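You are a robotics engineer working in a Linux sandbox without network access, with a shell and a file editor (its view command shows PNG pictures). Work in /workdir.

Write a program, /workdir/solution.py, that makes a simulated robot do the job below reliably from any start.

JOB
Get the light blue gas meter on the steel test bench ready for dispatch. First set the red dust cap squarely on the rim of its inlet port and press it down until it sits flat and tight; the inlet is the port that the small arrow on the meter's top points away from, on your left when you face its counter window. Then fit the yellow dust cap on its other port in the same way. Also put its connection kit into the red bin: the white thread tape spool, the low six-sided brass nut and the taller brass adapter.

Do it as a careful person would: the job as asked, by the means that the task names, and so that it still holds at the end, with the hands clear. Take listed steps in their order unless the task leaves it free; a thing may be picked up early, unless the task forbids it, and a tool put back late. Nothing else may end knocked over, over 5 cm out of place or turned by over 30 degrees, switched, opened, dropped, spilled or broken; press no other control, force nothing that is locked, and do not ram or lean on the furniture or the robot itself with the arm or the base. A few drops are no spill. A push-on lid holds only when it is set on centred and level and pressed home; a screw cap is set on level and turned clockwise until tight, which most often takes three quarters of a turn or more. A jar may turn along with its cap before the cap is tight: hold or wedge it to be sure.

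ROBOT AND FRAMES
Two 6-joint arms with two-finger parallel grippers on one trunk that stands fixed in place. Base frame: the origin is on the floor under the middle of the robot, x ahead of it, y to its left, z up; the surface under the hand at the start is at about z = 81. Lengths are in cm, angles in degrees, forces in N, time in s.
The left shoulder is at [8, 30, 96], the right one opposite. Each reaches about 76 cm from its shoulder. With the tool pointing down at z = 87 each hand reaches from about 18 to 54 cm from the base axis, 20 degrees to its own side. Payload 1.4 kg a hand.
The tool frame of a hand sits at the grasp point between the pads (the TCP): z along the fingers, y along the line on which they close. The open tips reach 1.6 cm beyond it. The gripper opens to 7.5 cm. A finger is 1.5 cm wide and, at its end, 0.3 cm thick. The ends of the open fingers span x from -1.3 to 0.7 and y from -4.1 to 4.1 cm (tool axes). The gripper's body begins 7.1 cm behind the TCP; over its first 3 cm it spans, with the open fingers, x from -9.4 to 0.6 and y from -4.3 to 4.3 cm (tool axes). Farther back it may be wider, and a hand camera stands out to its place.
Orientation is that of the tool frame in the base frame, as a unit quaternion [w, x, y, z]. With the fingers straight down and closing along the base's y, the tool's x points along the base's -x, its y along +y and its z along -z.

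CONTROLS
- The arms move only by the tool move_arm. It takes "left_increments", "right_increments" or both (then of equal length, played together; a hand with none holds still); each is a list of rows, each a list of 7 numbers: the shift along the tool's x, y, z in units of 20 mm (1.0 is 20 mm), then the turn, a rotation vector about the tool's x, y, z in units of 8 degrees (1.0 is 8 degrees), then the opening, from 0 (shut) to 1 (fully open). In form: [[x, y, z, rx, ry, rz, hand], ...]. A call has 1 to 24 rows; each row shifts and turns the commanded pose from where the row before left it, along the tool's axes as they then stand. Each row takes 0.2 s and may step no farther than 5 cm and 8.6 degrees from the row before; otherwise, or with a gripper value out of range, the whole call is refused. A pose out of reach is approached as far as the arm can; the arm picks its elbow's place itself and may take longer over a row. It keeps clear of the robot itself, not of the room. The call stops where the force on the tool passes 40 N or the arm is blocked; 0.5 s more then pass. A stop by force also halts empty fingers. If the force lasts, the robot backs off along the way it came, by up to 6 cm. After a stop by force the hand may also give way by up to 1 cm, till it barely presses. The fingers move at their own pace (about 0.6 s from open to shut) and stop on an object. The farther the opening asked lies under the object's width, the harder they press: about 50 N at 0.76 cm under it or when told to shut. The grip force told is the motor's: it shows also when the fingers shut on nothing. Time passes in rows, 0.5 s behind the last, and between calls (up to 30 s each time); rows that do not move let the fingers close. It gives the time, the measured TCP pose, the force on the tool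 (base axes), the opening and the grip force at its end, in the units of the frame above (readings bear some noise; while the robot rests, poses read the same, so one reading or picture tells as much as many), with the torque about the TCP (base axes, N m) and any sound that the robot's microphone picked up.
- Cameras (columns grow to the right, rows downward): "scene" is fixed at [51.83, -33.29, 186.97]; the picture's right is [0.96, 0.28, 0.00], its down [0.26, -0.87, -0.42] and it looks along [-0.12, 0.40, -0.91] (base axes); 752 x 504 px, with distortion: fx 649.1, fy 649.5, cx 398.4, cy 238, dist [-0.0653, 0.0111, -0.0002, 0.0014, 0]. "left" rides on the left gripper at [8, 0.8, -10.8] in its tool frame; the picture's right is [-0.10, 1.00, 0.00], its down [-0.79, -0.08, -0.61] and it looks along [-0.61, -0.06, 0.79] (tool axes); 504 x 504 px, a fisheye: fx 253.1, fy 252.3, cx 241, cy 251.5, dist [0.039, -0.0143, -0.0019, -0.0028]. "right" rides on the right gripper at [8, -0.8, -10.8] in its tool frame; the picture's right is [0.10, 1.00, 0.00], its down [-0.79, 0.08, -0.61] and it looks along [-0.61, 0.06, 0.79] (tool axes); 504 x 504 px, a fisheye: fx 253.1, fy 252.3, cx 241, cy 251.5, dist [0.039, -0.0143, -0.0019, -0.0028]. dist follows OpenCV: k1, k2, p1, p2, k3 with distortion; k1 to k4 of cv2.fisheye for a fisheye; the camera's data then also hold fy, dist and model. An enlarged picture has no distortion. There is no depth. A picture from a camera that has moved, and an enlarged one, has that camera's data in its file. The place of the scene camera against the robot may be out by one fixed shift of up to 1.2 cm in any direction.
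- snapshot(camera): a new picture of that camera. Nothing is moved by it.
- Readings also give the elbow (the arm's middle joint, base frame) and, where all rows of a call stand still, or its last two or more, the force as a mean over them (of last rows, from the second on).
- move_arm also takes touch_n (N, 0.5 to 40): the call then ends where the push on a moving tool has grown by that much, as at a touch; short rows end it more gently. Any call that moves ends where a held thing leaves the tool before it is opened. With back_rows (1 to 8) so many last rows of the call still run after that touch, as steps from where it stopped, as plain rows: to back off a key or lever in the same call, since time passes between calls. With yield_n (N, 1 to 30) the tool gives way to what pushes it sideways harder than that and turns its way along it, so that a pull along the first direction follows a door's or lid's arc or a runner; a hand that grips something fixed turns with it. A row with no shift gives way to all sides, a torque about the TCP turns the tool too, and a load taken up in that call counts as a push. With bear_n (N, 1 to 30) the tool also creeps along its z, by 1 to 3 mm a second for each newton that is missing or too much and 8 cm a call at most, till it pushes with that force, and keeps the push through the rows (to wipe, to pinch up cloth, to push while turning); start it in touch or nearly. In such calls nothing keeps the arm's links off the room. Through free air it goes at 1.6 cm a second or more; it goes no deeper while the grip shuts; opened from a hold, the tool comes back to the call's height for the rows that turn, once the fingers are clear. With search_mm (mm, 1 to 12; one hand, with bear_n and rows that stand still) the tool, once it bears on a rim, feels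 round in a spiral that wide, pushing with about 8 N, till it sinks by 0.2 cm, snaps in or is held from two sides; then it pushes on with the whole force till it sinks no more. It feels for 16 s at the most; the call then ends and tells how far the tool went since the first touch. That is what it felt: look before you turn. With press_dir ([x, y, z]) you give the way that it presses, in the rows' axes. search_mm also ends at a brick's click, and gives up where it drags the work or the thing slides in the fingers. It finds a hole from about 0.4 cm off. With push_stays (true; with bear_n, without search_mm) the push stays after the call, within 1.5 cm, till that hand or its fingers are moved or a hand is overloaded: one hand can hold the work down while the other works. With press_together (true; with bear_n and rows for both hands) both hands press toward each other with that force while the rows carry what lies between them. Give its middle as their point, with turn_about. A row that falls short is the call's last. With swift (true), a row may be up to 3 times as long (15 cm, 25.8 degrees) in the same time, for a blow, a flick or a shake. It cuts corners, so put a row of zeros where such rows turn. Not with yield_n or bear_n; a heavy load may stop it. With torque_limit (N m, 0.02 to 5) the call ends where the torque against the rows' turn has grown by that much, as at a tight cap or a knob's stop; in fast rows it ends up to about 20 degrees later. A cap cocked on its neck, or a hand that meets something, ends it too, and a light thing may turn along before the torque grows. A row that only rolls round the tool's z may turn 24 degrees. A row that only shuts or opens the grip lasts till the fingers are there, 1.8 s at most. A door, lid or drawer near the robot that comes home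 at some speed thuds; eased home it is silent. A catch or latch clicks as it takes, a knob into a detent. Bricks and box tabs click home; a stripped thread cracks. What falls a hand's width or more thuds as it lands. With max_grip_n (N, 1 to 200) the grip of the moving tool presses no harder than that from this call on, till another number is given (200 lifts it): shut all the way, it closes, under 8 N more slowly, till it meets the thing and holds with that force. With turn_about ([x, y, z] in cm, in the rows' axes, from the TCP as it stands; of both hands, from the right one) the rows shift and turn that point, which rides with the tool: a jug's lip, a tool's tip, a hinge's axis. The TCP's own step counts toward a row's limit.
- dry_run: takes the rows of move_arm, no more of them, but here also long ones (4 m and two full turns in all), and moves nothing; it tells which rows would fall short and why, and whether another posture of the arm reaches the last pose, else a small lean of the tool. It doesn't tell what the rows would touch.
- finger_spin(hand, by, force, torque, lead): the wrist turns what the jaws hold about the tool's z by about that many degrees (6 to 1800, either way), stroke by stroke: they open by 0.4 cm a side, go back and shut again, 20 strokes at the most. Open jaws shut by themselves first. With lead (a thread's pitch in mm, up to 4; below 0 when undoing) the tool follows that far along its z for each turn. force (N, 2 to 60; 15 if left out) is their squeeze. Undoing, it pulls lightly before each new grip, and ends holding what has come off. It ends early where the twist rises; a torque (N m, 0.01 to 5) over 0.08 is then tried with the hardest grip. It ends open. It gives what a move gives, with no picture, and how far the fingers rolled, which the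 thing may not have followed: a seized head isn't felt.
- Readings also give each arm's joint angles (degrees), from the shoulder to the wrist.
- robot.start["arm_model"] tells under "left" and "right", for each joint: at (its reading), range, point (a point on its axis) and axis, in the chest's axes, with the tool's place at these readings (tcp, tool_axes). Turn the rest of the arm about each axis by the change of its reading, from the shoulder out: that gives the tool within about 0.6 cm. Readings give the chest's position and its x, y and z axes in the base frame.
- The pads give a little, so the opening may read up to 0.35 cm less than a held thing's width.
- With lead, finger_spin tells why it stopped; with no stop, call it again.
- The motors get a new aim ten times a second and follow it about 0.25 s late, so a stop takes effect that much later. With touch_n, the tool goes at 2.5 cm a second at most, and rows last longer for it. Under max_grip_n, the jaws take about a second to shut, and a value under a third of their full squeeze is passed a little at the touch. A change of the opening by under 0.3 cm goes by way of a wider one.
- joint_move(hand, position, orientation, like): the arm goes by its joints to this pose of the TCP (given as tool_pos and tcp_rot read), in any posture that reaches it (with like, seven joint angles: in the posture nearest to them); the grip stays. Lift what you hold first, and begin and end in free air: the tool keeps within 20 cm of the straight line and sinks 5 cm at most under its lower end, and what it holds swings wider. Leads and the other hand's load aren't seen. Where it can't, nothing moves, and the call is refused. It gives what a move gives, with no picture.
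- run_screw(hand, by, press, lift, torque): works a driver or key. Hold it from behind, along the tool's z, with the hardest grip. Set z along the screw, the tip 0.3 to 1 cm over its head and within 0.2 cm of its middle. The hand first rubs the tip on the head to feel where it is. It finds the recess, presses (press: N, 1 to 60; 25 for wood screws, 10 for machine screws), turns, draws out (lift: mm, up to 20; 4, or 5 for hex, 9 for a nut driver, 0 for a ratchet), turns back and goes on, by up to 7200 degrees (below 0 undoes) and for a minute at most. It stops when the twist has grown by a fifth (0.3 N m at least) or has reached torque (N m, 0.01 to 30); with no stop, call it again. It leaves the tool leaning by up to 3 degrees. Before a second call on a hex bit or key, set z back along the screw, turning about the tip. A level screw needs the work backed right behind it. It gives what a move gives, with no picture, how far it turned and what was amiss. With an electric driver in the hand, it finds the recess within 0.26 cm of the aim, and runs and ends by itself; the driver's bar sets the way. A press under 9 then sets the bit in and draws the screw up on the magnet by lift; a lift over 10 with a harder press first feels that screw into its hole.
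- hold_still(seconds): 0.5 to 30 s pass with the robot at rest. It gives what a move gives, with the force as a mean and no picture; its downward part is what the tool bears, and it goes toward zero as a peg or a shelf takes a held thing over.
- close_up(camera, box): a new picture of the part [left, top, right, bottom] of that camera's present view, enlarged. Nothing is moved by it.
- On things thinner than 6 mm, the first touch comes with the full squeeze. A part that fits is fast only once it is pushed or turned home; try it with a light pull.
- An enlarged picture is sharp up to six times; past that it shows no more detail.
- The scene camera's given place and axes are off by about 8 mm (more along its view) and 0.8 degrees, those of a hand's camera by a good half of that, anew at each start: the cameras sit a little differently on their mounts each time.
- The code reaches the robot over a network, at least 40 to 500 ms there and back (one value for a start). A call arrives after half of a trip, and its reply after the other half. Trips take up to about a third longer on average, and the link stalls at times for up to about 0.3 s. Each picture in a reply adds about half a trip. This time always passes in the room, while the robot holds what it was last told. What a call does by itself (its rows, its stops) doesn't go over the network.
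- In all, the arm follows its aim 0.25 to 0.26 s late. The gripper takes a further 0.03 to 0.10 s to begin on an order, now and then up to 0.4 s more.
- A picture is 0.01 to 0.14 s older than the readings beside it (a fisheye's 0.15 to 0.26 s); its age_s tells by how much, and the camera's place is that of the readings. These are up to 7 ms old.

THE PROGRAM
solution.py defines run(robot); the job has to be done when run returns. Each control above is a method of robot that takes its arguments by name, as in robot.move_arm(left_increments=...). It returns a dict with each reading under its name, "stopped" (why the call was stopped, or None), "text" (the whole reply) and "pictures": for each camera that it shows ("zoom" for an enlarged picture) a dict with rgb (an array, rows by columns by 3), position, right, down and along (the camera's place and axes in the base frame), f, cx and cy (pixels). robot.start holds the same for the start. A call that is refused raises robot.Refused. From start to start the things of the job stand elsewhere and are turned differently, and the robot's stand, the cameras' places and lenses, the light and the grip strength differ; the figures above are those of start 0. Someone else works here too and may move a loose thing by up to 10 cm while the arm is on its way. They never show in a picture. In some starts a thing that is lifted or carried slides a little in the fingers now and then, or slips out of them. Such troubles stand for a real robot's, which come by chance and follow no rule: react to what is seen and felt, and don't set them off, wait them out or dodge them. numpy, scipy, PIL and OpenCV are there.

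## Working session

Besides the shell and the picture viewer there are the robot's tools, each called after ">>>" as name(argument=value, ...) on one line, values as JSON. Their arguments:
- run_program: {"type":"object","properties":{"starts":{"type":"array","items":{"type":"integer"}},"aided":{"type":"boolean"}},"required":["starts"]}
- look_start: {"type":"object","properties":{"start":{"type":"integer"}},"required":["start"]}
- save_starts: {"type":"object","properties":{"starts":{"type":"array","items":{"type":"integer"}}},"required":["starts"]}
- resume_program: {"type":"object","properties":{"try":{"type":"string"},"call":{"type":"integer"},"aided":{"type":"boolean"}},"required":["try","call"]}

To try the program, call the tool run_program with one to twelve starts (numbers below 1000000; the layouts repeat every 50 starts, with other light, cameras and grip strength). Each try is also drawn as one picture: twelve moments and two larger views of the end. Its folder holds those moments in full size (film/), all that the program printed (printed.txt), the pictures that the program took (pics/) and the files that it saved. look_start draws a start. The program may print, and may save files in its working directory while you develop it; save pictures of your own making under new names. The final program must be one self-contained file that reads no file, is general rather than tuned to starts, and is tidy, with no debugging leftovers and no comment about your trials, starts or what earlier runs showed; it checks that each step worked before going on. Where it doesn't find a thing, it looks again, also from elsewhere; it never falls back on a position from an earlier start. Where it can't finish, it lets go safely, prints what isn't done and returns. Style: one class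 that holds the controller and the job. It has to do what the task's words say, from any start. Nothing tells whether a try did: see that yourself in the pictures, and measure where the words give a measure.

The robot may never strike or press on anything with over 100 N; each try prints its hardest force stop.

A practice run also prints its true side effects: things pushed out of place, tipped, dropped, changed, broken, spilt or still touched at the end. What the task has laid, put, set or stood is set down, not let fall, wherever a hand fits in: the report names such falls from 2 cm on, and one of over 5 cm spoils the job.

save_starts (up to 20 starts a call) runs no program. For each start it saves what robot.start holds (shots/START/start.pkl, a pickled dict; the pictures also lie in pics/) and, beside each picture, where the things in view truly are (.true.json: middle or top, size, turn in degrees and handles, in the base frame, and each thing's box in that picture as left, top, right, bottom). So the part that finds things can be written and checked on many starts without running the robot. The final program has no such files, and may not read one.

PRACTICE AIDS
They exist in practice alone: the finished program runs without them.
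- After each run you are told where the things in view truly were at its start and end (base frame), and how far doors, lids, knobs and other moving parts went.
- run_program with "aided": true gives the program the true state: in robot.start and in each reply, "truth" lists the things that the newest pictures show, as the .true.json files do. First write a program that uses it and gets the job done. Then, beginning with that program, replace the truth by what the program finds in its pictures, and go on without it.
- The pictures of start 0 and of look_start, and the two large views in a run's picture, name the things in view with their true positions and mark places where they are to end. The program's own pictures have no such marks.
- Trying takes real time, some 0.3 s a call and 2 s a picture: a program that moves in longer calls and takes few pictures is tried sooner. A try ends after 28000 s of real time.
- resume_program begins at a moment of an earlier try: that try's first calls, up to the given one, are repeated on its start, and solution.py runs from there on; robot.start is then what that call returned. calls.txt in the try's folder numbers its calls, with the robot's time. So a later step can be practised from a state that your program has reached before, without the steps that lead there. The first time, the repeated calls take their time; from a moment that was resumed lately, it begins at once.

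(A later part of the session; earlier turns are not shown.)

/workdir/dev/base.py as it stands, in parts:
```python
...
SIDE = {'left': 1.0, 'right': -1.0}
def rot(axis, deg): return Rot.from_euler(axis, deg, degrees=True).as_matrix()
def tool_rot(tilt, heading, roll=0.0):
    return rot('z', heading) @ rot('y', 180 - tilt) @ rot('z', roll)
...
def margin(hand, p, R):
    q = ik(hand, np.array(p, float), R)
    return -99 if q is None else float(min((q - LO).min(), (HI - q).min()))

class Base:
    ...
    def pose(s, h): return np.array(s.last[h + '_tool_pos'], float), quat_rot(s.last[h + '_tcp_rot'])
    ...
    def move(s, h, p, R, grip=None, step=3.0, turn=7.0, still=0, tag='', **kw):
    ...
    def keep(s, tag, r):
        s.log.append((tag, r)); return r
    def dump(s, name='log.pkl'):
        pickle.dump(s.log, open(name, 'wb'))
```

```bash
cd /workdir/runs/002_start0; ls . pics film; head -60 printed.txt | cut -c1-330; head -8 calls.txt | cut -c1-200
```

```text
.:
calls.txt
film
film.png
log.pkl
pics
printed.txt
solution.py

film:
00_0s.png
01_6s.png
02_8s.png
03_8s.png
04_13s.png
05_18s.png
06_24s.png
07_29s.png
08_36s.png
09_36s.png
10_36s.png
11_36s.png

pics:
000_left.json
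000_left.png
000_right.json
000_right.png
000_scene.json
000_scene.png
001_zoom.json
001_zoom.png
002_zoom.json
002_zoom.png
009_right.json
009_right.png
010_scene.json
010_scene.png
036_right.json
036_right.png
037_zoom.json
037_zoom.png
042_left.json
042_left.png
043_zoom.json
043_zoom.png
044_scene.json
044_scene.png
2.78 times; it has an f, cx and cy of its own (503, 752, 3) {'position': array([ 51.83, -33.29, 186.97]), 'right': array([0.9597, 0.281 , 0.    ]), 'down': array([ 0.2555, -0.8725, -0.4166]), 'along': array([-0.1171,  0.3998, -0.9091]), 'f': 1802.6, 'cx': 231.6, 'cy': -5.8, 'age_s': 0.104} 2.0520246028900146
2.70 times; it has an f, cx and cy of its own (504, 504, 3) {'position': array([ 31.8 , -30.65,  99.21]), 'right': array([-0.1076,  0.9942, -0.0062]), 'down': array([0.7852, 0.0888, 0.6129]), 'along': array([ 0.6098,  0.0611, -0.7902]), 'f': 682.4, 'cx': 270.9, 'cy': 177.8, 'age_s': 0.235}
1.3 zero right cmd [ 39.76 -29.92  88.45] err [0.   0.02 0.  ] rot [0. 0. 0.] F [0.8, 0.0, 0.2] op 7.5 q [0.4, 26.8, 0.0, 93.3, 59.8, 90.4, -0.2] stop None pics []
1.0204083919525146
2.2 zero right cmd [ 39.76 -29.92  88.45] err [0.   0.02 0.  ] rot [0. 0. 0.] F [-0.6, -0.3, -0.1] op 7.5 q [0.4, 26.8, 0.0, 93.3, 59.8, 90.4, -0.2] stop None pics []
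0.9370691776275635
time: 2.2
left_tool_pos: [39.35, 29.96, 88.83]
left_tcp_rot: [-0.008, 0.004, 1.0, 0.003]
left_contact_force: [0.3, 0.0, -0.3]
left_mean force: [-0.61, 0.02, 0.03]
left_moment: [-0.04, 0.02, 0.0]
left_opening: 7.48
left_grip_force: 0.0
left_joint angles: [0.3, 26.6, 0.0, 92.8, 61.5, 90.4, -0.2]
left_elbow: [19.67, 29.69, 119.68]
right_tool_pos: [39.76, -29.9, 88.45]
right_tcp_rot: [0.001, -0.005, 1.0, -0.003]
right_contact_force: [-0.6, -0.3, -0.1]
right_mean force: [-0.19, 0.4, -0.01]
right_moment: [-0.01, 0.01, -0.02]
right_opening: 7.5
right_grip_force: 0.0
right_joint angles: [0.4, 26.8, 0.0, 93.3, 59.8, 90.4, -0.2]
right_elbow: [19.86, -29.83, 119.48]
right joints allow a turn about the tool's z of: [120.0, -120.0]
chest position: [0.01, -0.01, 96.01]
chest axes: [[1.0, 0.0, 0.0], [0.0, 1.0, 0.0], [0.0, 0.0, 1.0]] ['stopped', 'text', 'time', 'left_tool_pos', 'left_tcp_rot', 'left_contact_force', 'left_mean force', 'left_moment', 'left_opening', 'left_grip_force', 'left_joint angles', 'left_elbow', 'right_tool_pos', 'right_tcp_rot', 'right_contact_force', 'right_mean force', '
3.8 up right cmd [ 40. -36.  98.] err [-0.16 -0.07 -0.21] rot [-0.3  0.2  0.2] F [0.2, 0.0, -0.6] op 7.5 q [-8.8, 26.1, 0.0, 72.8, 81.1, 90.5, -9.0] stop None pics []
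5.9 tilt right cmd [ 42. -38.  92.] err [ 0.   -0.07 -0.29] rot [-0.3  0.6 -0.1] F [2.7, 0.3, -0.7] op 7.5 q [-16.2, -3.2, 0.0, 131.0, 8.8, 79.0, -11.8] stop None pics []
7.4 over right cmd [ 46. -32.  87.] err [ 0.12 -0.25  0.77] rot [ 0.2 -0.4  0.2] F [-3.3, -1.8, 2.2] op 7.5 q [-4.4, 6.2, 0.0, 136.3, -12.8, 86.4, -2.7] stop None pics []
8.8 dy right cmd [ 46.  -31.9  87. ] err [ 0.09 -0.24  0.67] rot [ 0.1 -0.4  0.2] F [-0.2, -1.1, 2.2] op 7.5 q [-4.2, 6.3, 0.0, 136.5, -13.0, 86.6, -2.7] stop None pics []
9.6 dy right cmd [ 46.  -31.8  87. ] err [ 0.14 -0.23  0.47] rot [ 0.1 -0.2  0.3] F [-0.3, -0.6, 2.8] op 7.5 q [-4.0, 6.6, 0.0, 136.5, -13.2, 86.7, -2.7] stop None pics []
10.5 dy right cmd [ 46.  -31.7  87. ] err [ 0.17 -0.22  0.43] rot [ 0.  -0.3  0.3] F [2.3, -1.1, 1.3] op 7.5 q [-3.7, 6.7, 0.0, 136.5, -13.5, 87.0, -2.5] stop None pics []
11.4 dy right cmd [ 46.  -31.6  87. ] err [ 0.15 -0.26  0.41] rot [ 0.  -0.3  0.3] F [-0.1, -1.6, 1.1] op 7.5 q [-3.6, 6.7, 0.0, 136.6, -13.5, 87.0, -2.5] stop None pics []
12.3 dy right cmd [ 46.  -31.4  87. ] err [ 0.15 -0.19  0.38] rot [ 0.  -0.3  0.3] F [2.4, -2.0, 2.1] op 7.5 q [-3.1, 6.8, 0.0, 136.7, -13.7, 87.4, -2.1] stop None pics []
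13.1 dy right cmd [ 46.  -31.5  87. ] err [ 0.15 -0.12  0.37] rot [ 0.1 -0.3  0.3] F [-0.1, -0.1, 0.8] op 7.5 q [-3.2, 6.8, 0.0, 136.7, -13.7, 87.3, -2.2] stop None pics []
14.0 dy right cmd [ 46.  -31.6  87. ] err [ 0.13 -0.11  0.37] rot [ 0.1 -0.3  0.2] F [-0.7, 0.6, 1.9] op 7.5 q [-3.3, 6.8, 0.0, 136.7, -13.7, 87.3, -2.2] stop None pics []
14.9 dy right cmd [ 46.  -31.7  87. ] err [ 0.12 -0.03  0.37] rot [ 0.1 -0.3  0.2] F [0.4, -0.3, 0.7] op 7.5 q [-3.4, 6.8, 0.0, 136.7, -13.7, 87.3, -2.2] stop None pics []
15.8 dy right cmd [ 46.  -31.9  87. ] err [0.14 0.05 0.35] rot [ 0.  -0.3  0. ] F [0.0, 0.6, 0.5] op 7.5 q [-3.6, 6.8, 0.0, 136.7, -13.7, 87.2, -2.3] stop None pics []
16.6 dy right cmd [ 46.  -32.2  87. ] err [0.09 0.04 0.3 ] rot [ 0.  -0.2 -0.1] F [-1.4, 0.3, 1.4] op 7.5 q [-4.1, 6.9, 0.0, 136.7, -13.7, 87.0, -2.5] stop None pics []
17.5 dx right cmd [ 46.2 -32.2  87. ] err [-0.11  0.03  0.19] rot [ 0.  -0.1 -0.1] F [-2.6, 1.3, 1.0] op 7.5 q [-4.0, 7.0, 0.0, 136.7, -13.7, 87.0, -2.5] stop None pics []
18.4 dx right cmd [ 46.4 -32.2  87. ] err [-0.24  0.05 -0.01] rot [ 0.   0.2 -0.1] F [-3.7, 1.2, 1.3] op 7.5 q [-4.1, 7.5, 0.0, 136.4, -13.7, 87.0, -2.5] stop None pics []
19.2 dx right cmd [ 46.6 -32.2  87. ] err [-0.23  0.04 -0.06] rot [ 0.   0.2 -0.1] F [-4.6, 0.4, -0.2] op 7.5 q [-4.0, 8.1, 0.0, 136.0, -13.7, 87.0, -2.5] stop None pics []
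20.1 dx right cmd [ 46.8 -32.2  87. ] err [-0.34  0.05 -0.09] rot [ 0.   0.3 -0.1] F [-3.2, 0.7, 1.0] op 7.5 q [-4.0, 8.4, 0.0, 135.7, -13.7, 87.0, -2.5] stop None pics []
21.0 dx right cmd [ 46.6 -32.2  87. ] err [-0.14  0.03 -0.08] rot [ 0.   0.3 -0.1] F [-2.0, 0.2, 0.4] op 7.5 q [-4.0, 8.4, 0.0, 135.7, -13.7, 87.0, -2.5] stop None pics []
21.8 dx right cmd [ 46.4 -32.2  87. ] err [ 0.06  0.02 -0.07] rot [ 0.   0.3 -0.1] F [1.8, 0.2, -0.5] op 7.5 q [-4.0, 8.3, 0.0, 135.7, -13.7, 87.0, -2.5] stop None pics []
22.7 dx right cmd [ 46.2 -32.2  87. ] err [ 0.15  0.02 -0.19] rot [ 0.   0.5 -0.1] F [3.6, 0.6, -0.6] op 7.5 q [-4.0, 8.3, 0.0, 135.9, -13.7, 87.0, -2.5] stop None pics []
23.6 dx right cmd [ 46.  -32.2  87. ] err [ 0.12  0.02 -0.21] rot [ 0.   0.5 -0.1] F [6.2, 0.3, -2.3] op 7.5 q [-4.1, 7.9, 0.0, 136.4, -13.7, 87.0, -2.6] stop None pics []
25.3 up right cmd [ 42. -34. 100.] err [ 0.    0.19 -0.69] rot [ 0.1  0.7 -0.2] F [-0.2, 1.4, -3.4] op 7.5 q [-8.3, -13.3, 0.0, 124.7, 19.5, 83.8, -5.3] stop None pics []
27.1 up right cmd [ 42. -30. 116.] err [ 0.02 -0.39 -0.09] rot [-0.   0.  -0.6] F [-4.2, 0.1, -7.0] op 7.5 q [-5.7, -15.9, 0.0, 95.2, 41.5, 77.0, -7.6] stop None pics []
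29.2 port right cmd [ 44. -11. 114.] err [-0.22 -0.2  -0.31] rot [-0.2  0.5 -0. ] F [-5.0, -1.9, -5.5] op 7.5 q [25.0, -5.1, 0.0, 91.8, 33.9, 85.7, -2.4] stop None pics []
31.2 up left cmd [ 38.  30. 100.] err [ 0.25 -0.05 -0.17] rot [ 0.2 -0.2 -0.2] F [1.7, -0.5, -0.3] op 7.48 q [0.2, 2.0, 0.0, 98.4, 59.5, 90.1, 0.0] stop None pics []
33.6 up left cmd [ 42.  28. 116.] err [-0.2   0.1  -0.28] rot [-0.1  1.1  0.2] F [0.1, -2.7, 0.6] op 7.48 q [-9.4, -10.7, 0.0, 89.5, 49.1, 56.8, -22.3] stop None pics []
35.6 up left cmd [ 42.  12. 116.] err [-0.02  0.26 -0.18] rot [0.2 0.  0.7] F [-2.3, 1.0, -1.9] op 7.48 q [8.9, 6.2, 0.0, 73.7, 58.6, 34.6, -43.0] stop None pics []
1 0.1 s close_up
2 0.3 s close_up
3 1.3 s move_arm
4 2.2 s move_arm
5 3.8 s move_arm
6 5.9 s move_arm
7 7.4 s move_arm
8 7.6 s snapshot
```

View /workdir/runs/002_start0/film.png

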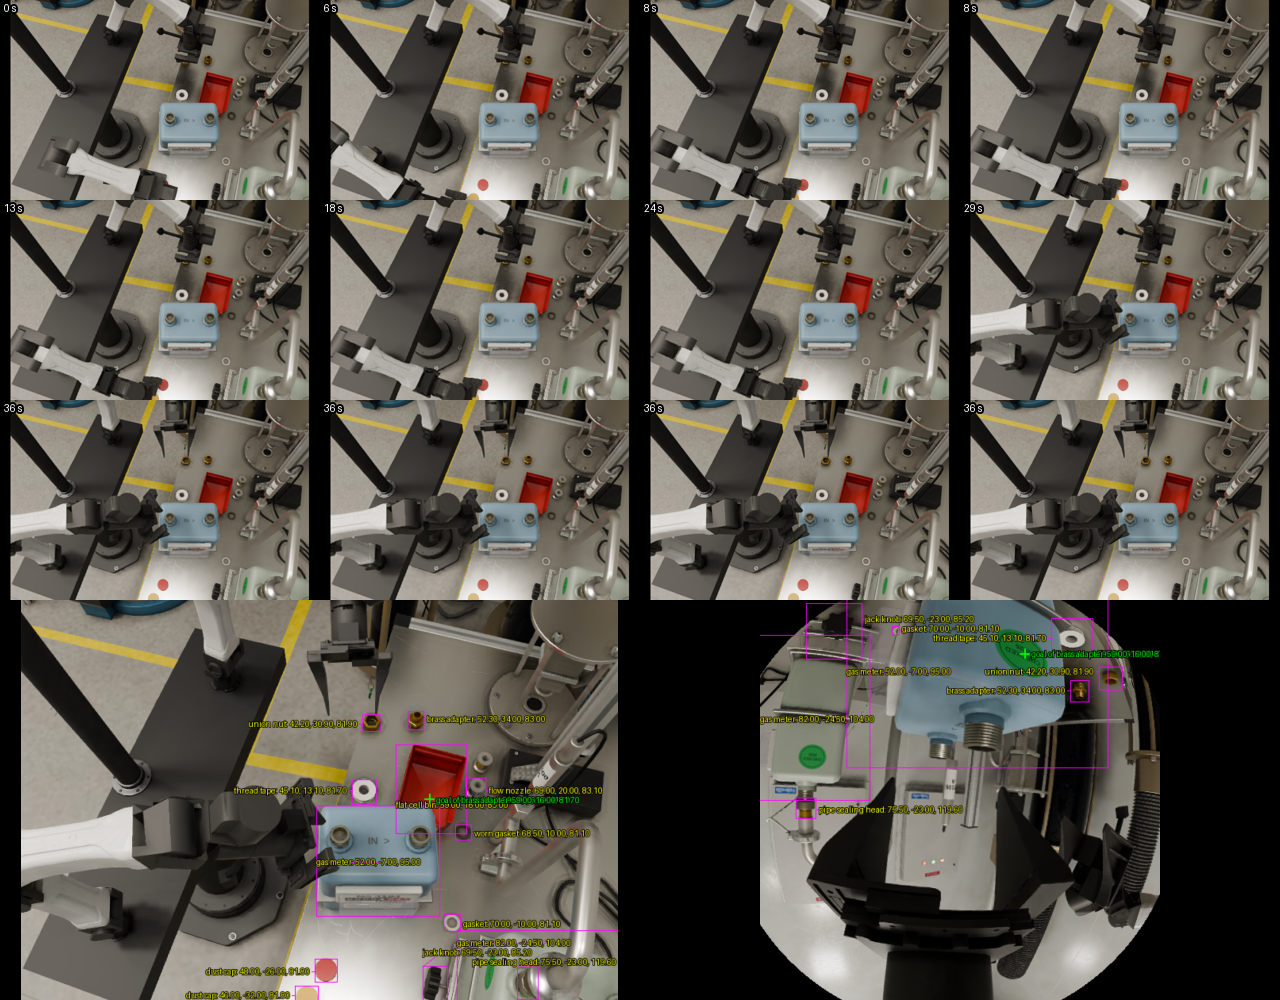

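```bash
cd /workdir/runs/002_start0/pics; python3 -c "
from PIL import Image
im=Image.new('RGB',(1512,1008))
im.paste(Image.open('001_zoom.png'),(0,0))
im.paste(Image.open('002_zoom.png'),(1008,0))
im.paste(Image.open('009_right.png').rotate(180),(0,504))
im.paste(Image.open('037_zoom.png').rotate(180),(504,504))
im.paste(Image.open('043_zoom.png').rotate(180),(1008,504))
im.save('/tmp/a.png')
"
```

```text
(no output)
```

View /tmp/a.png

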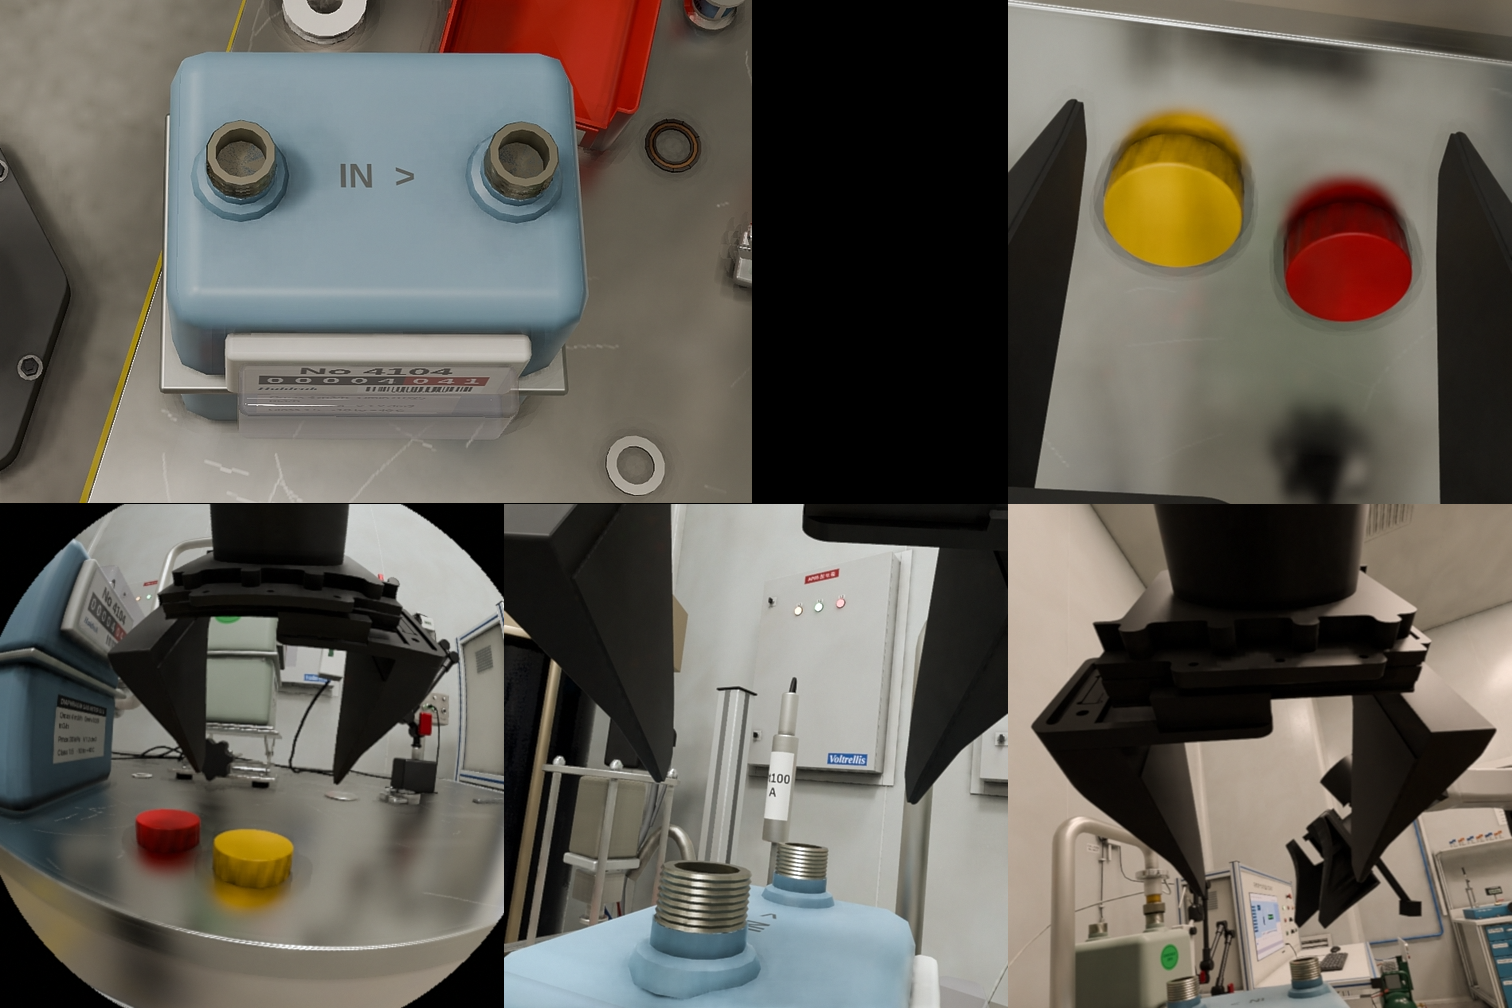

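```bash
cd /workdir/dev; cat > cam.py <<'EOF'
import numpy as np, cv2
class View:
    def __init__(s, pic):
        s.rgb = pic['rgb']; s.pos = np.array(pic['position'], float)
        M = np.array([pic['right'], pic['down'], pic['along']], float).T
        u, _, vt = np.linalg.svd(M); s.R = u @ vt
        s.f = np.array([pic['f'], pic.get('fy', pic['f'])]); s.c = np.array([pic['cx'], pic['cy']])
        s.model = pic.get('model'); s.dist = np.array(pic.get('dist', [0] * 5), float)
    def project(s, P):
        Q = (np.asarray(P, float) - s.pos) @ s.R
        x, y, z = Q[..., 0], Q[..., 1], Q[..., 2]; k = s.dist
        if s.model == 'fisheye':
            r = np.hypot(x, y) + 1e-12; t = np.arctan2(r, z); t2 = np.minimum(t * t, 2.0)
            g = t * (1 + t2 * (k[0] + t2 * (k[1] + t2 * (k[2] + t2 * k[3])))) / r
            u, v = x * g, y * g
        else:
            z = np.maximum(z, 1e-3); u, v = x / z, y / z
            if s.model:
                r2 = np.minimum(u * u + v * v, 1.5); g = 1 + r2 * (k[0] + r2 * (k[1] + r2 * k[4]))
                u, v = u * g + 2 * k[2] * u * v + k[3] * (r2 + 2 * u * u), v * g + k[2] * (r2 + 2 * v * v) + 2 * k[3] * u * v
        return np.stack([u, v], -1) * s.f + s.c
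    def rays(s, px):
        n = (np.asarray(px, float) - s.c) / s.f; k = s.dist
        if s.model == 'fisheye':
            d = np.linalg.norm(n, axis=-1) + 1e-12; t = d.copy()
            for _ in range(8):
                t2 = t * t; t = d / (1 + t2 * (k[0] + t2 * (k[1] + t2 * (k[2] + t2 * k[3]))))
            v = np.concatenate([n * (np.sin(t) / d)[..., None], np.cos(t)[..., None]], -1)
        else:
            if s.model: n = cv2.undistortPoints(n.reshape(-1, 1, 2), np.eye(3), k).reshape(n.shape)
            v = np.concatenate([n, np.ones(n.shape[:-1] + (1,))], -1); v /= np.linalg.norm(v, axis=-1, keepdims=True)
        return v @ s.R.T
    def hit(s, px, z):
        d = s.rays(px); return s.pos + d * ((z - s.pos[2]) / d[..., 2])[..., None]
    def plan(s, centre, half, z, res, yaw=0.0):
        a = np.arange(-half[0], half[0], res) + res / 2; b = np.arange(-half[1], half[1], res) + res / 2
        A, B = np.meshgrid(a, b); c, sn = np.cos(np.radians(yaw)), np.sin(np.radians(yaw))
        P = np.stack([centre[0] + A * c + B * sn, centre[1] + A * sn - B * c, np.full_like(A, z)], -1)
        m = s.project(P).astype(np.float32)
        return cv2.remap(s.rgb, m[..., 0], m[..., 1], cv2.INTER_LINEAR), P
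EOF
python3 -c "
from cam import *; import pickle, json
from base import *
from PIL import Image
L=dict(pickle.load(open('../runs/002_start0/log.pkl','rb')))
print(L['z']['text']); print(L['z'].keys())
v=View(L['z']['pictures']['zoom'])
a,b=v.hit([[241,146],[521,146]],109); print(a,b,np.linalg.norm(a-b),(a+b)/2, np.linalg.norm(v.hit([207,146],109)-v.hit([275,146],109)))
im=Image.new('RGB',(1500,1000))
for j,i in enumerate([0,4,8,10,17,18,9,13,16,7,11,6]):
    s=pickle.load(open(f'../shots/{i}/start.pkl','rb')); t=json.load(open(f'../shots/{i}/pics/000_scene.true.json'))['things']
    m=[x for x in t if x['name']=='gas meter' and x['centre'][2]<100][0]
    v=View(s['pictures']['scene']); g,_=v.plan(m['centre'],(15,13),105,0.08,m['yaw'])
    g=g.copy(); cv2.line(g,(187,0),(187,400),(255,0,0)); cv2.line(g,(0,162),(400,162),(255,0,0))
    im.paste(Image.fromarray(g),((j%4)*375,(j//4)*330))
im.save('/tmp/a.png')
for k in ('r2z',):
    v=View(L[k]['pictures']['zoom']); print(v.pos, v.f, v.c)
    Image.fromarray(v.rgb).rotate(180).crop((100,300,400,504)).resize((1200,816),Image.BICUBIC).save('/tmp/b.png')
"
```

```text
2.78 times; it has an f, cx and cy of its own
dict_keys(['stopped', 'text', '2.78 times; it has an f, cx and cy of its own', 'truth', 'pictures'])
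[ 44.35146696  -6.22113968 109.        ] [ 56.66175636  -2.61644854 109.        ] 12.827198583685991 [ 50.50661166  -4.41879411 109.        ] 3.11518214133385
[ 32.67 -18.39 112.28] [450.2 450.2] [230.  255.4]
```

View /tmp/a.png

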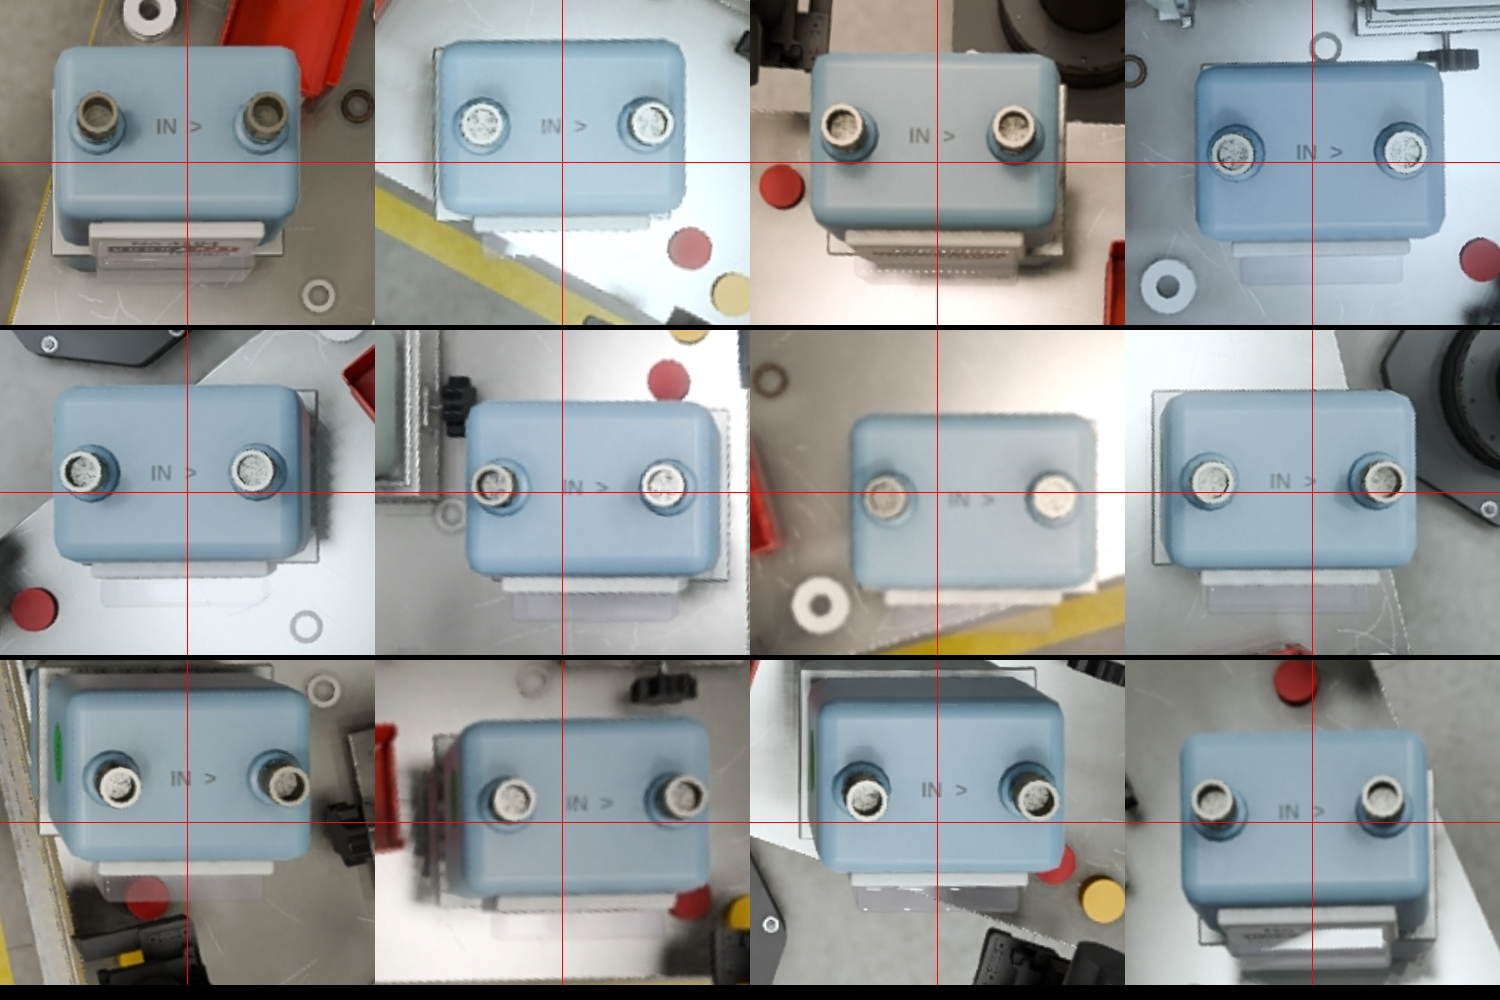

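View /tmp/b.png

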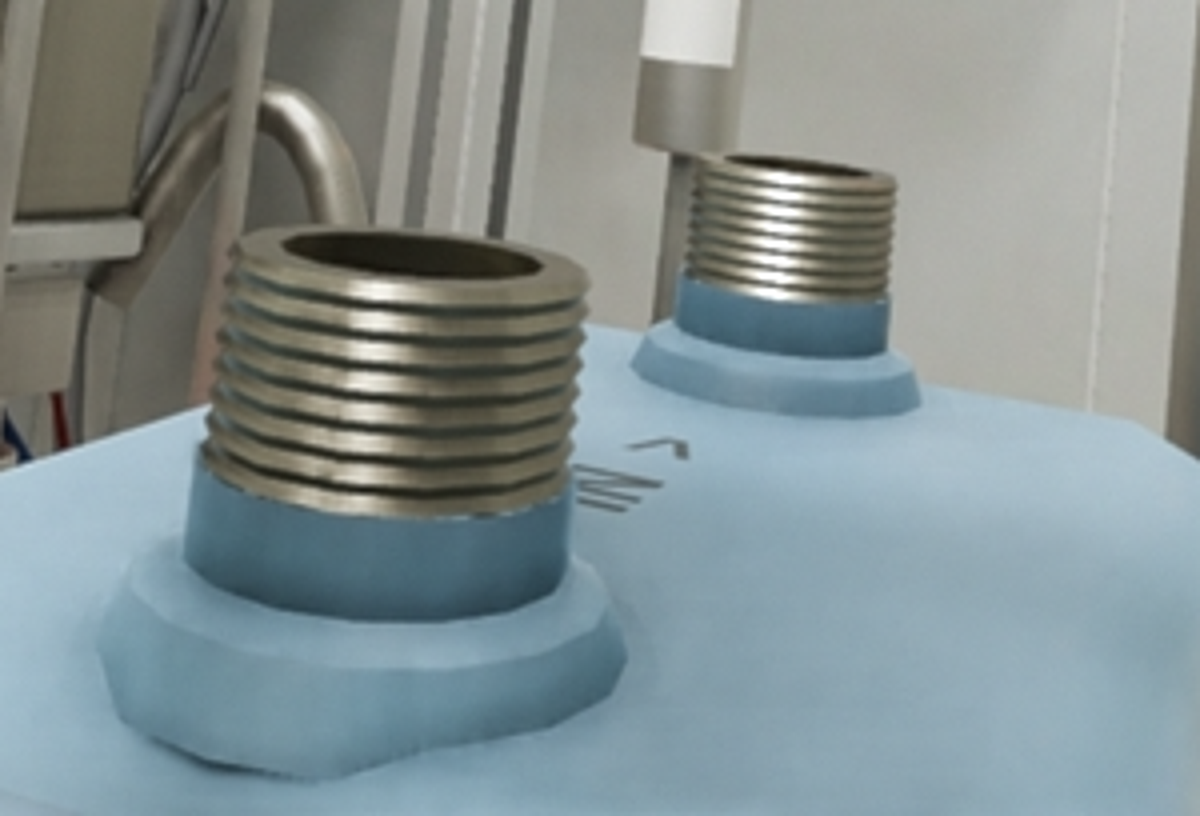

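```bash
cd /workdir/dev; cat > reach.py <<'EOF'
from base import *
import json
def layout(i):
    T={}
    for c in ('scene','left','right'):
        for t in json.load(open(f'../shots/{i}/pics/000_{c}.true.json'))['things']:
            if t['name']=='gas meter' and t['centre'][2]>100: continue
            T[t['name']+(str(t['centre'][0]) if t['name']=='dust cap' else '')]=t
    return T
def clear(P,c,yaw,other):
    q=rot('z',-yaw)@(P-c)
    def box(q,lo,hi): return np.linalg.norm(np.maximum(0,np.maximum(np.array(lo)-q,q-np.array(hi))))
    d=min(box(q,[-10,-7,-30],[10,7,-3.5]),box(q,[-7,-11,-14],[7,-7,-6]),box(q,[-10.7,-7.7,-18],[10.7,7.7,-16]))
    o=P-other; d=min(d,np.hypot(max(0,np.hypot(*o[:2])-2.2),max(0,o[2]-0.4)))
    return d
if __name__=='__main__':
  for i in range(20):
    T=layout(i); m=T['gas meter']; yaw=m['yaw']; c=np.array(m['centre'])+rot('z',yaw)@[0,1.6,14]
    for sgn in (-1,1):
        p=c+rot('z',yaw)@[6.5*sgn,0,0]; o=2*c-p
        for hand in ('right',):
          res=[]
          for tilt in range(20,91,5):
            best=None
            for hd in range(-30,100,5):
                R=tool_rot(tilt,hd)
                mg=min(margin(hand,p+[0,0,dz],R) for dz in (-1.0,3))
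                if mg<3: continue
                cl=clear(p+[0,0,-0.6]+R@[8,-0.8,-10.8],c,yaw,o)
                if best is None or cl>best[0]: best=(round(cl,1),hd)
            if best: res.append(f'{tilt}:{best[0]}@{best[1]}')
          print(i,p[:2].round(0),'r=%.0f'%np.hypot(p[0]-6,p[1]+30),'yaw',yaw,' '.join(res[:7]))
  for cap in ([46,-32],[48,-21],[51,-37],[53,-26],[58,-31]):
    out=[]
    for tilt in range(30,91,10):
        ok=[hd for hd in range(-60,70,10) if margin('right',[*cap,81.9],tool_rot(tilt,hd))>3]
        out.append(f'{tilt}:{(ok[0],ok[-1],len(ok)) if ok else None}')
    print(cap,out)
EOF
python3 reach.py
```

```text
0 [45. -7.] r=45 yaw 16.0 35:11.7@15 40:11.3@15 45:11.0@10 50:10.6@10 55:10.3@10 60:10.0@10 65:9.7@10
0 [58. -4.] r=58 yaw 16.0 55:2.5@35 60:2.4@55 65:2.7@65 70:1.6@75 75:0.8@80 80:1.1@-30 85:0.7@-30
1 [55. -9.] r=53 yaw 76.0 50:9.7@50 55:10.0@60 60:10.0@70 65:9.7@70 70:9.4@70 75:9.0@75 80:8.5@75
1 [58.  4.] r=62 yaw 76.0 65:4.1@15 70:5.3@0 75:5.4@-10 80:5.0@-15 85:4.5@-20 90:3.8@-15
2 [69. -1.] r=69 yaw -179.0 80:1.2@40 85:2.7@55 90:2.7@60
2 [56. -1.] r=57 yaw -179.0 55:9.7@15 60:10.0@0 65:9.7@-5 70:9.4@-5 75:9.0@0 80:8.5@0 85:8.0@-5
3 [57. -6.] r=57 yaw 160.0 55:6.1@45 60:6.4@60 65:6.2@65 70:5.9@65 75:5.5@70 80:5.0@70 85:4.5@65
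3 [45. -2.] r=48 yaw 160.0 40:9.1@15 45:10.0@0 50:10.3@-10 55:10.1@-15 60:9.9@-20 65:9.7@-25 70:9.4@-25
4 [58. -7.] r=57 yaw -62.0 55:6.3@5 60:5.9@-10 65:6.2@-20 70:6.5@-25 75:6.7@-30 80:6.3@-30 85:5.8@-30
4 [ 64. -19.] r=59 yaw -62.0 60:4.8@35 65:5.1@45 70:5.1@55 75:5.0@60 80:4.9@65 85:4.9@70 90:4.9@75
5 [60. -5.] r=60 yaw -90.0 60:4.5@5 65:3.5@-5 70:3.1@-15 75:4.1@-25 80:4.2@-30 85:3.7@-30 90:3.1@-25
5 [ 60. -18.] r=56 yaw -90.0 50:7.1@10 55:6.9@40 60:7.4@50 65:8.3@60 70:8.5@65 75:8.5@70 80:8.3@75
6 [64. -8.] r=62 yaw 157.0 65:5.1@40 70:5.6@50 75:5.5@60 80:5.0@65 85:4.5@60 90:3.8@65
6 [52. -3.] r=54 yaw 157.0 50:8.8@5 55:9.4@-5 60:9.7@-15 65:9.6@-20 70:9.4@-25 75:9.0@-25 80:8.5@-25
7 [60. -4.] r=60 yaw -90.0 60:4.4@10 65:3.5@-5 70:3.1@-15 75:3.2@-20 80:3.9@-25 85:3.7@-30 90:3.1@-25
7 [ 60. -17.] r=56 yaw -90.0 50:6.9@15 55:6.9@40 60:7.4@50 65:8.3@60 70:8.5@65 75:8.5@70 80:8.3@75
8 [ 48. -20.] r=43 yaw 92.0 35:9.4@45 40:9.6@55 45:9.5@60 50:9.6@65 55:9.6@70 60:9.6@75 65:9.3@75
8 [48. -7.] r=48 yaw 92.0 40:8.6@0 45:8.0@-5 50:7.4@0 55:6.9@0 60:6.5@0 65:6.2@-5 70:5.9@0
9 [57.  9.] r=64 yaw -106.0 70:1.6@15 75:0.6@5 80:0.7@-5 85:0.3@-10 90:0.0@-20
9 [53. -4.] r=54 yaw -106.0 50:9.8@50 55:10.2@65 60:10.0@70 65:9.7@70 70:9.4@70 75:9.0@70 80:8.6@70
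10 [66. -4.] r=65 yaw -92.0 70:2.3@5 75:1.6@-5 80:1.7@-15 85:2.3@-20 90:3.0@-30
10 [ 65. -17.] r=61 yaw -92.0 60:5.8@15 65:6.3@40 70:7.2@50 75:7.9@60 80:7.9@65 85:7.6@70 90:7.3@80
11 [59. -6.] r=58 yaw -71.0 55:5.6@15 60:5.8@-5 65:5.4@-15 70:5.3@-20 75:5.3@-25 80:5.3@-30 85:4.8@-30
11 [ 63. -18.] r=58 yaw -71.0 55:5.6@20 60:5.8@35 65:5.6@50 70:6.0@60 75:6.2@65 80:6.3@70 85:6.4@75
12 [57. -4.] r=58 yaw -136.0 55:2.5@20 60:2.2@0 65:2.7@-10 70:1.6@-20 75:1.0@80 80:1.5@85 85:1.8@90
12 [ 48. -13.] r=46 yaw -136.0 35:11.7@40 40:11.3@40 45:11.0@40 50:10.6@40 55:10.3@40 60:10.0@40 65:9.7@40
13 [62. -1.] r=63 yaw 167.0 65:4.0@40 70:5.2@55 75:5.4@65 80:5.0@70 85:4.5@70 90:3.8@75
13 [50.  2.] r=54 yaw 167.0 50:8.8@15 55:9.7@0 60:9.9@-10 65:9.7@-15 70:9.4@-15 75:9.0@-15 80:8.5@-15
14 [ 47. -12.] r=45 yaw 47.0 35:11.7@45 40:11.3@45 45:11.0@45 50:10.6@45 55:10.3@40 60:10.0@45 65:9.7@40
14 [56. -2.] r=57 yaw 47.0 55:2.6@10 60:3.3@-5 65:4.3@-15 70:4.5@-20 75:4.6@-25 80:4.5@-30 85:4.0@-30
15 [58.  2.] r=61 yaw -158.0 65:0.9@55 70:2.4@65 75:3.5@75 80:3.6@80 85:3.9@90 90:3.6@95
15 [46. -3.] r=49 yaw -158.0 40:11.3@20 45:11.0@20 50:10.6@20 55:10.3@15 60:10.0@20 65:9.7@15 70:9.4@20
16 [43. -8.] r=44 yaw -12.0 35:11.3@0 40:11.3@-10 45:11.0@-15 50:10.6@-15 55:10.3@-15 60:10.0@-15 65:9.7@-20
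16 [ 56. -10.] r=54 yaw -12.0 50:6.0@45 55:5.3@55 60:4.4@65 65:3.5@70 70:2.5@75 75:1.7@80 80:1.9@85
17 [50. -9.] r=49 yaw 52.0 40:11.2@40 45:11.0@50 50:10.6@50 55:10.3@45 60:10.0@50 65:9.7@45 70:9.4@50
17 [58.  1.] r=61 yaw 52.0 60:1.4@25 65:2.1@5 70:3.4@-5 75:4.2@-15 80:4.2@-20 85:4.0@-25 90:3.6@-30
18 [ 64. -19.] r=59 yaw 180.0 60:1.9@35 65:3.6@50 70:4.0@55 75:4.2@60 80:4.2@65 85:4.3@75 90:3.6@75
18 [ 50. -19.] r=46 yaw 180.0 35:11.7@0 40:11.3@0 45:11.0@-5 50:10.6@-5 55:10.3@-5 60:10.0@-5 65:9.7@-5
19 [51. -6.] r=51 yaw 44.0 45:11.0@40 50:10.6@40 55:10.3@40 60:10.0@40 65:9.7@40 70:9.4@40 75:9.0@40
19 [60.  3.] r=64 yaw 44.0 65:0.2@30 70:0.5@5 75:1.9@-5 80:2.3@-10 85:2.9@-20 90:2.8@-25
[46, -32] ['30:(-60, 60, 13)', '40:(-60, 60, 13)', '50:(-60, 60, 13)', '60:(-60, 60, 13)', '70:(-60, 60, 13)', '80:(-60, 60, 7)', '90:None']
[48, -21] ['30:(-60, 60, 13)', '40:(-60, 60, 13)', '50:(-60, 60, 13)', '60:(-60, 60, 13)', '70:(-60, 60, 13)', '80:(-60, 60, 8)', '90:None']
[51, -37] ['30:(-60, 60, 13)', '40:(-60, 60, 13)', '50:(-60, 60, 13)', '60:(-60, 60, 13)', '70:(-60, 60, 13)', '80:(-60, 60, 10)', '90:None']
[53, -26] ['30:(-60, 60, 13)', '40:(-60, 60, 13)', '50:(-60, 60, 13)', '60:(-60, 60, 13)', '70:(-60, 60, 13)', '80:(-60, 60, 13)', '90:(-50, 60, 2)']
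[58, -31] ['30:(-60, 60, 13)', '40:(-60, 60, 13)', '50:(-60, 60, 13)', '60:(-60, 60, 13)', '70:(-60, 60, 13)', '80:(-60, 60, 13)', '90:(-60, 60, 6)']
```

```bash
cd /workdir/dev; cat cam.py >> base.py; cat >> base.py <<'EOF'

def zoom_at(b, cam, P, half, tag):
    """close-up around base point P; half in px"""
    if cam == 'scene':
        v = View(b.robot.start['pictures']['scene']) if not hasattr(b,'scene') else b.scene
        px = v.project(P); W, H = 752, 504
    else:
        p, R = b.pose(cam); s = SIDE[cam]
        v = View(dict(rgb=None, position=p + R @ [8, 0.8 * s, -10.8], right=R @ [-0.1 * s, 1, 0], down=R @ [-0.79, -0.08 * s, -0.61], along=R @ [-0.61, -0.06 * s, 0.79], f=253, cx=241, cy=251, model='fisheye', dist=[0.039, -0.0143, -0.0019, -0.0028]))
        px = v.project(P); W, H = 504, 504
    box = [int(max(0, px[0] - half)), int(max(0, px[1] - half)), int(min(W, px[0] + half)), int(min(H, px[1] + half))]
    r = b.keep(tag, b.robot.close_up(camera=cam, box=box))
    return r
def truth(r, name):
    t = r.get('truth', [])
    if isinstance(t, dict): t = t['things']
    return [x for x in t if x['name'] == name]
def settle(b, h, p, R, tol=0.08, n=4, tag='settle'):
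    p = np.array(p, float)
    for i in range(n):
        pm, Rm = b.pose(h); e = p - pm
        if np.linalg.norm(e) < tol: break
        b.move(h, b.cmd[h][0] + e, R, tag=tag)
EOF
cat > e2.py <<'EOF'
def run(robot):
    b = Base(robot); h='right'
    try:
        print(robot.start['truth'] if not isinstance(robot.start['truth'],list) else 'list')
        b.move(h, [40,-36,98], tool_rot(10,0), tag='up')
        b.move(h, [44,-30,118], tool_rot(70,0), tag='up')
        b.move(h, [54,-18,122], tool_rot(90,0), tag='flat')
        zoom_at(b,'scene',[42,-18,124],130,'top')
        b.move(h, [54,-18,122], tool_rot(90,0,90), tag='flat')
        zoom_at(b,'scene',[42,-18,122],130,'side')
        zoom_at(b,'scene',[51,-18,122],45,'side2')
        b.move(h, [54,-18,122], tool_rot(90,0,-90), tag='flat')
        zoom_at(b,'scene',[42,-18,122],130,'side3')
        b.move(h, [44,-30,118], tool_rot(70,0), tag='up')
        b.move(h, [44,-30,100], tool_rot(50,0), tag='down')
        R=tool_rot(50,0)
        b.move(h, [47.5,-26,87], R, grip=0.8, tag='over')
        settle(b,h,[47.5,-26,87],R,0.15,2)
        zoom_at(b,h,[48,-26,84],90,'pre')
        b.move(h, b.cmd[h][0]+[0,0,-3], R, tag='down')
        for i in range(7):
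            b.move(h, b.cmd[h][0]+[0,0,-0.4], R, tag='down', still=2)
        zoom_at(b,h,[48,-26,82],90,'low')
        b.move(h, b.cmd[h][0]+[0,0,0.8], R, tag='up')
        b.move(h, *b.cmd[h], grip=0.0, still=4, tag='grip')
        r=zoom_at(b,h,[48,-26,82],90,'held'); print(truth(r,'dust cap'))
        b.move(h, [45,-29,92], R, tag='lift')
        r=zoom_at(b,h,b.pose(h)[0],90,'lifted'); print(truth(r,'dust cap'))
        b.move(h, [40,-30,113], R, tag='lift')
        port=np.array([52,-7,109])+rot('z',16)@[-6.5,1.6,0]
        R=tool_rot(50,25)
        b.move(h, port+[0,0,4], R, tag='port')
        def cap(r): return np.array(max(truth(r,'dust cap'),key=lambda t:t['centre'][2])['centre'])
        for i,dz in enumerate((3,2,1.4,1.4)):
            r=zoom_at(b,h,b.pose(h)[0]-[0,0,1.5],90,f'p{i}'); print(truth(r,'dust cap'), port)
            tgt=b.pose(h)[0]+port+[0,0,dz]-cap(r)
            settle(b,h,tgt,R,0.06,3)
        r=zoom_at(b,h,b.pose(h)[0]-[0,0,1.5],90,'p5'); print(truth(r,'dust cap'), port)
        zoom_at(b,'scene',port,45,'s5')
        for i in range(9):
            b.move(h, b.cmd[h][0]+[0,0,-0.4], R, tag='press', still=2); print(b.last['right_mean force'], [l for l in b.last['text'].split('\n') if not l.startswith(('left','right','chest','time'))])
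            r=zoom_at(b,h,b.pose(h)[0]-[0,0,1],90,f'q{i}'); print(max(truth(r,'dust cap'),key=lambda t:t['centre'][2]))
            if b.last['stopped']: break
    finally:
        b.dump()
EOF
cat base.py e2.py > ../solution.py
```

```text
(no output)
```

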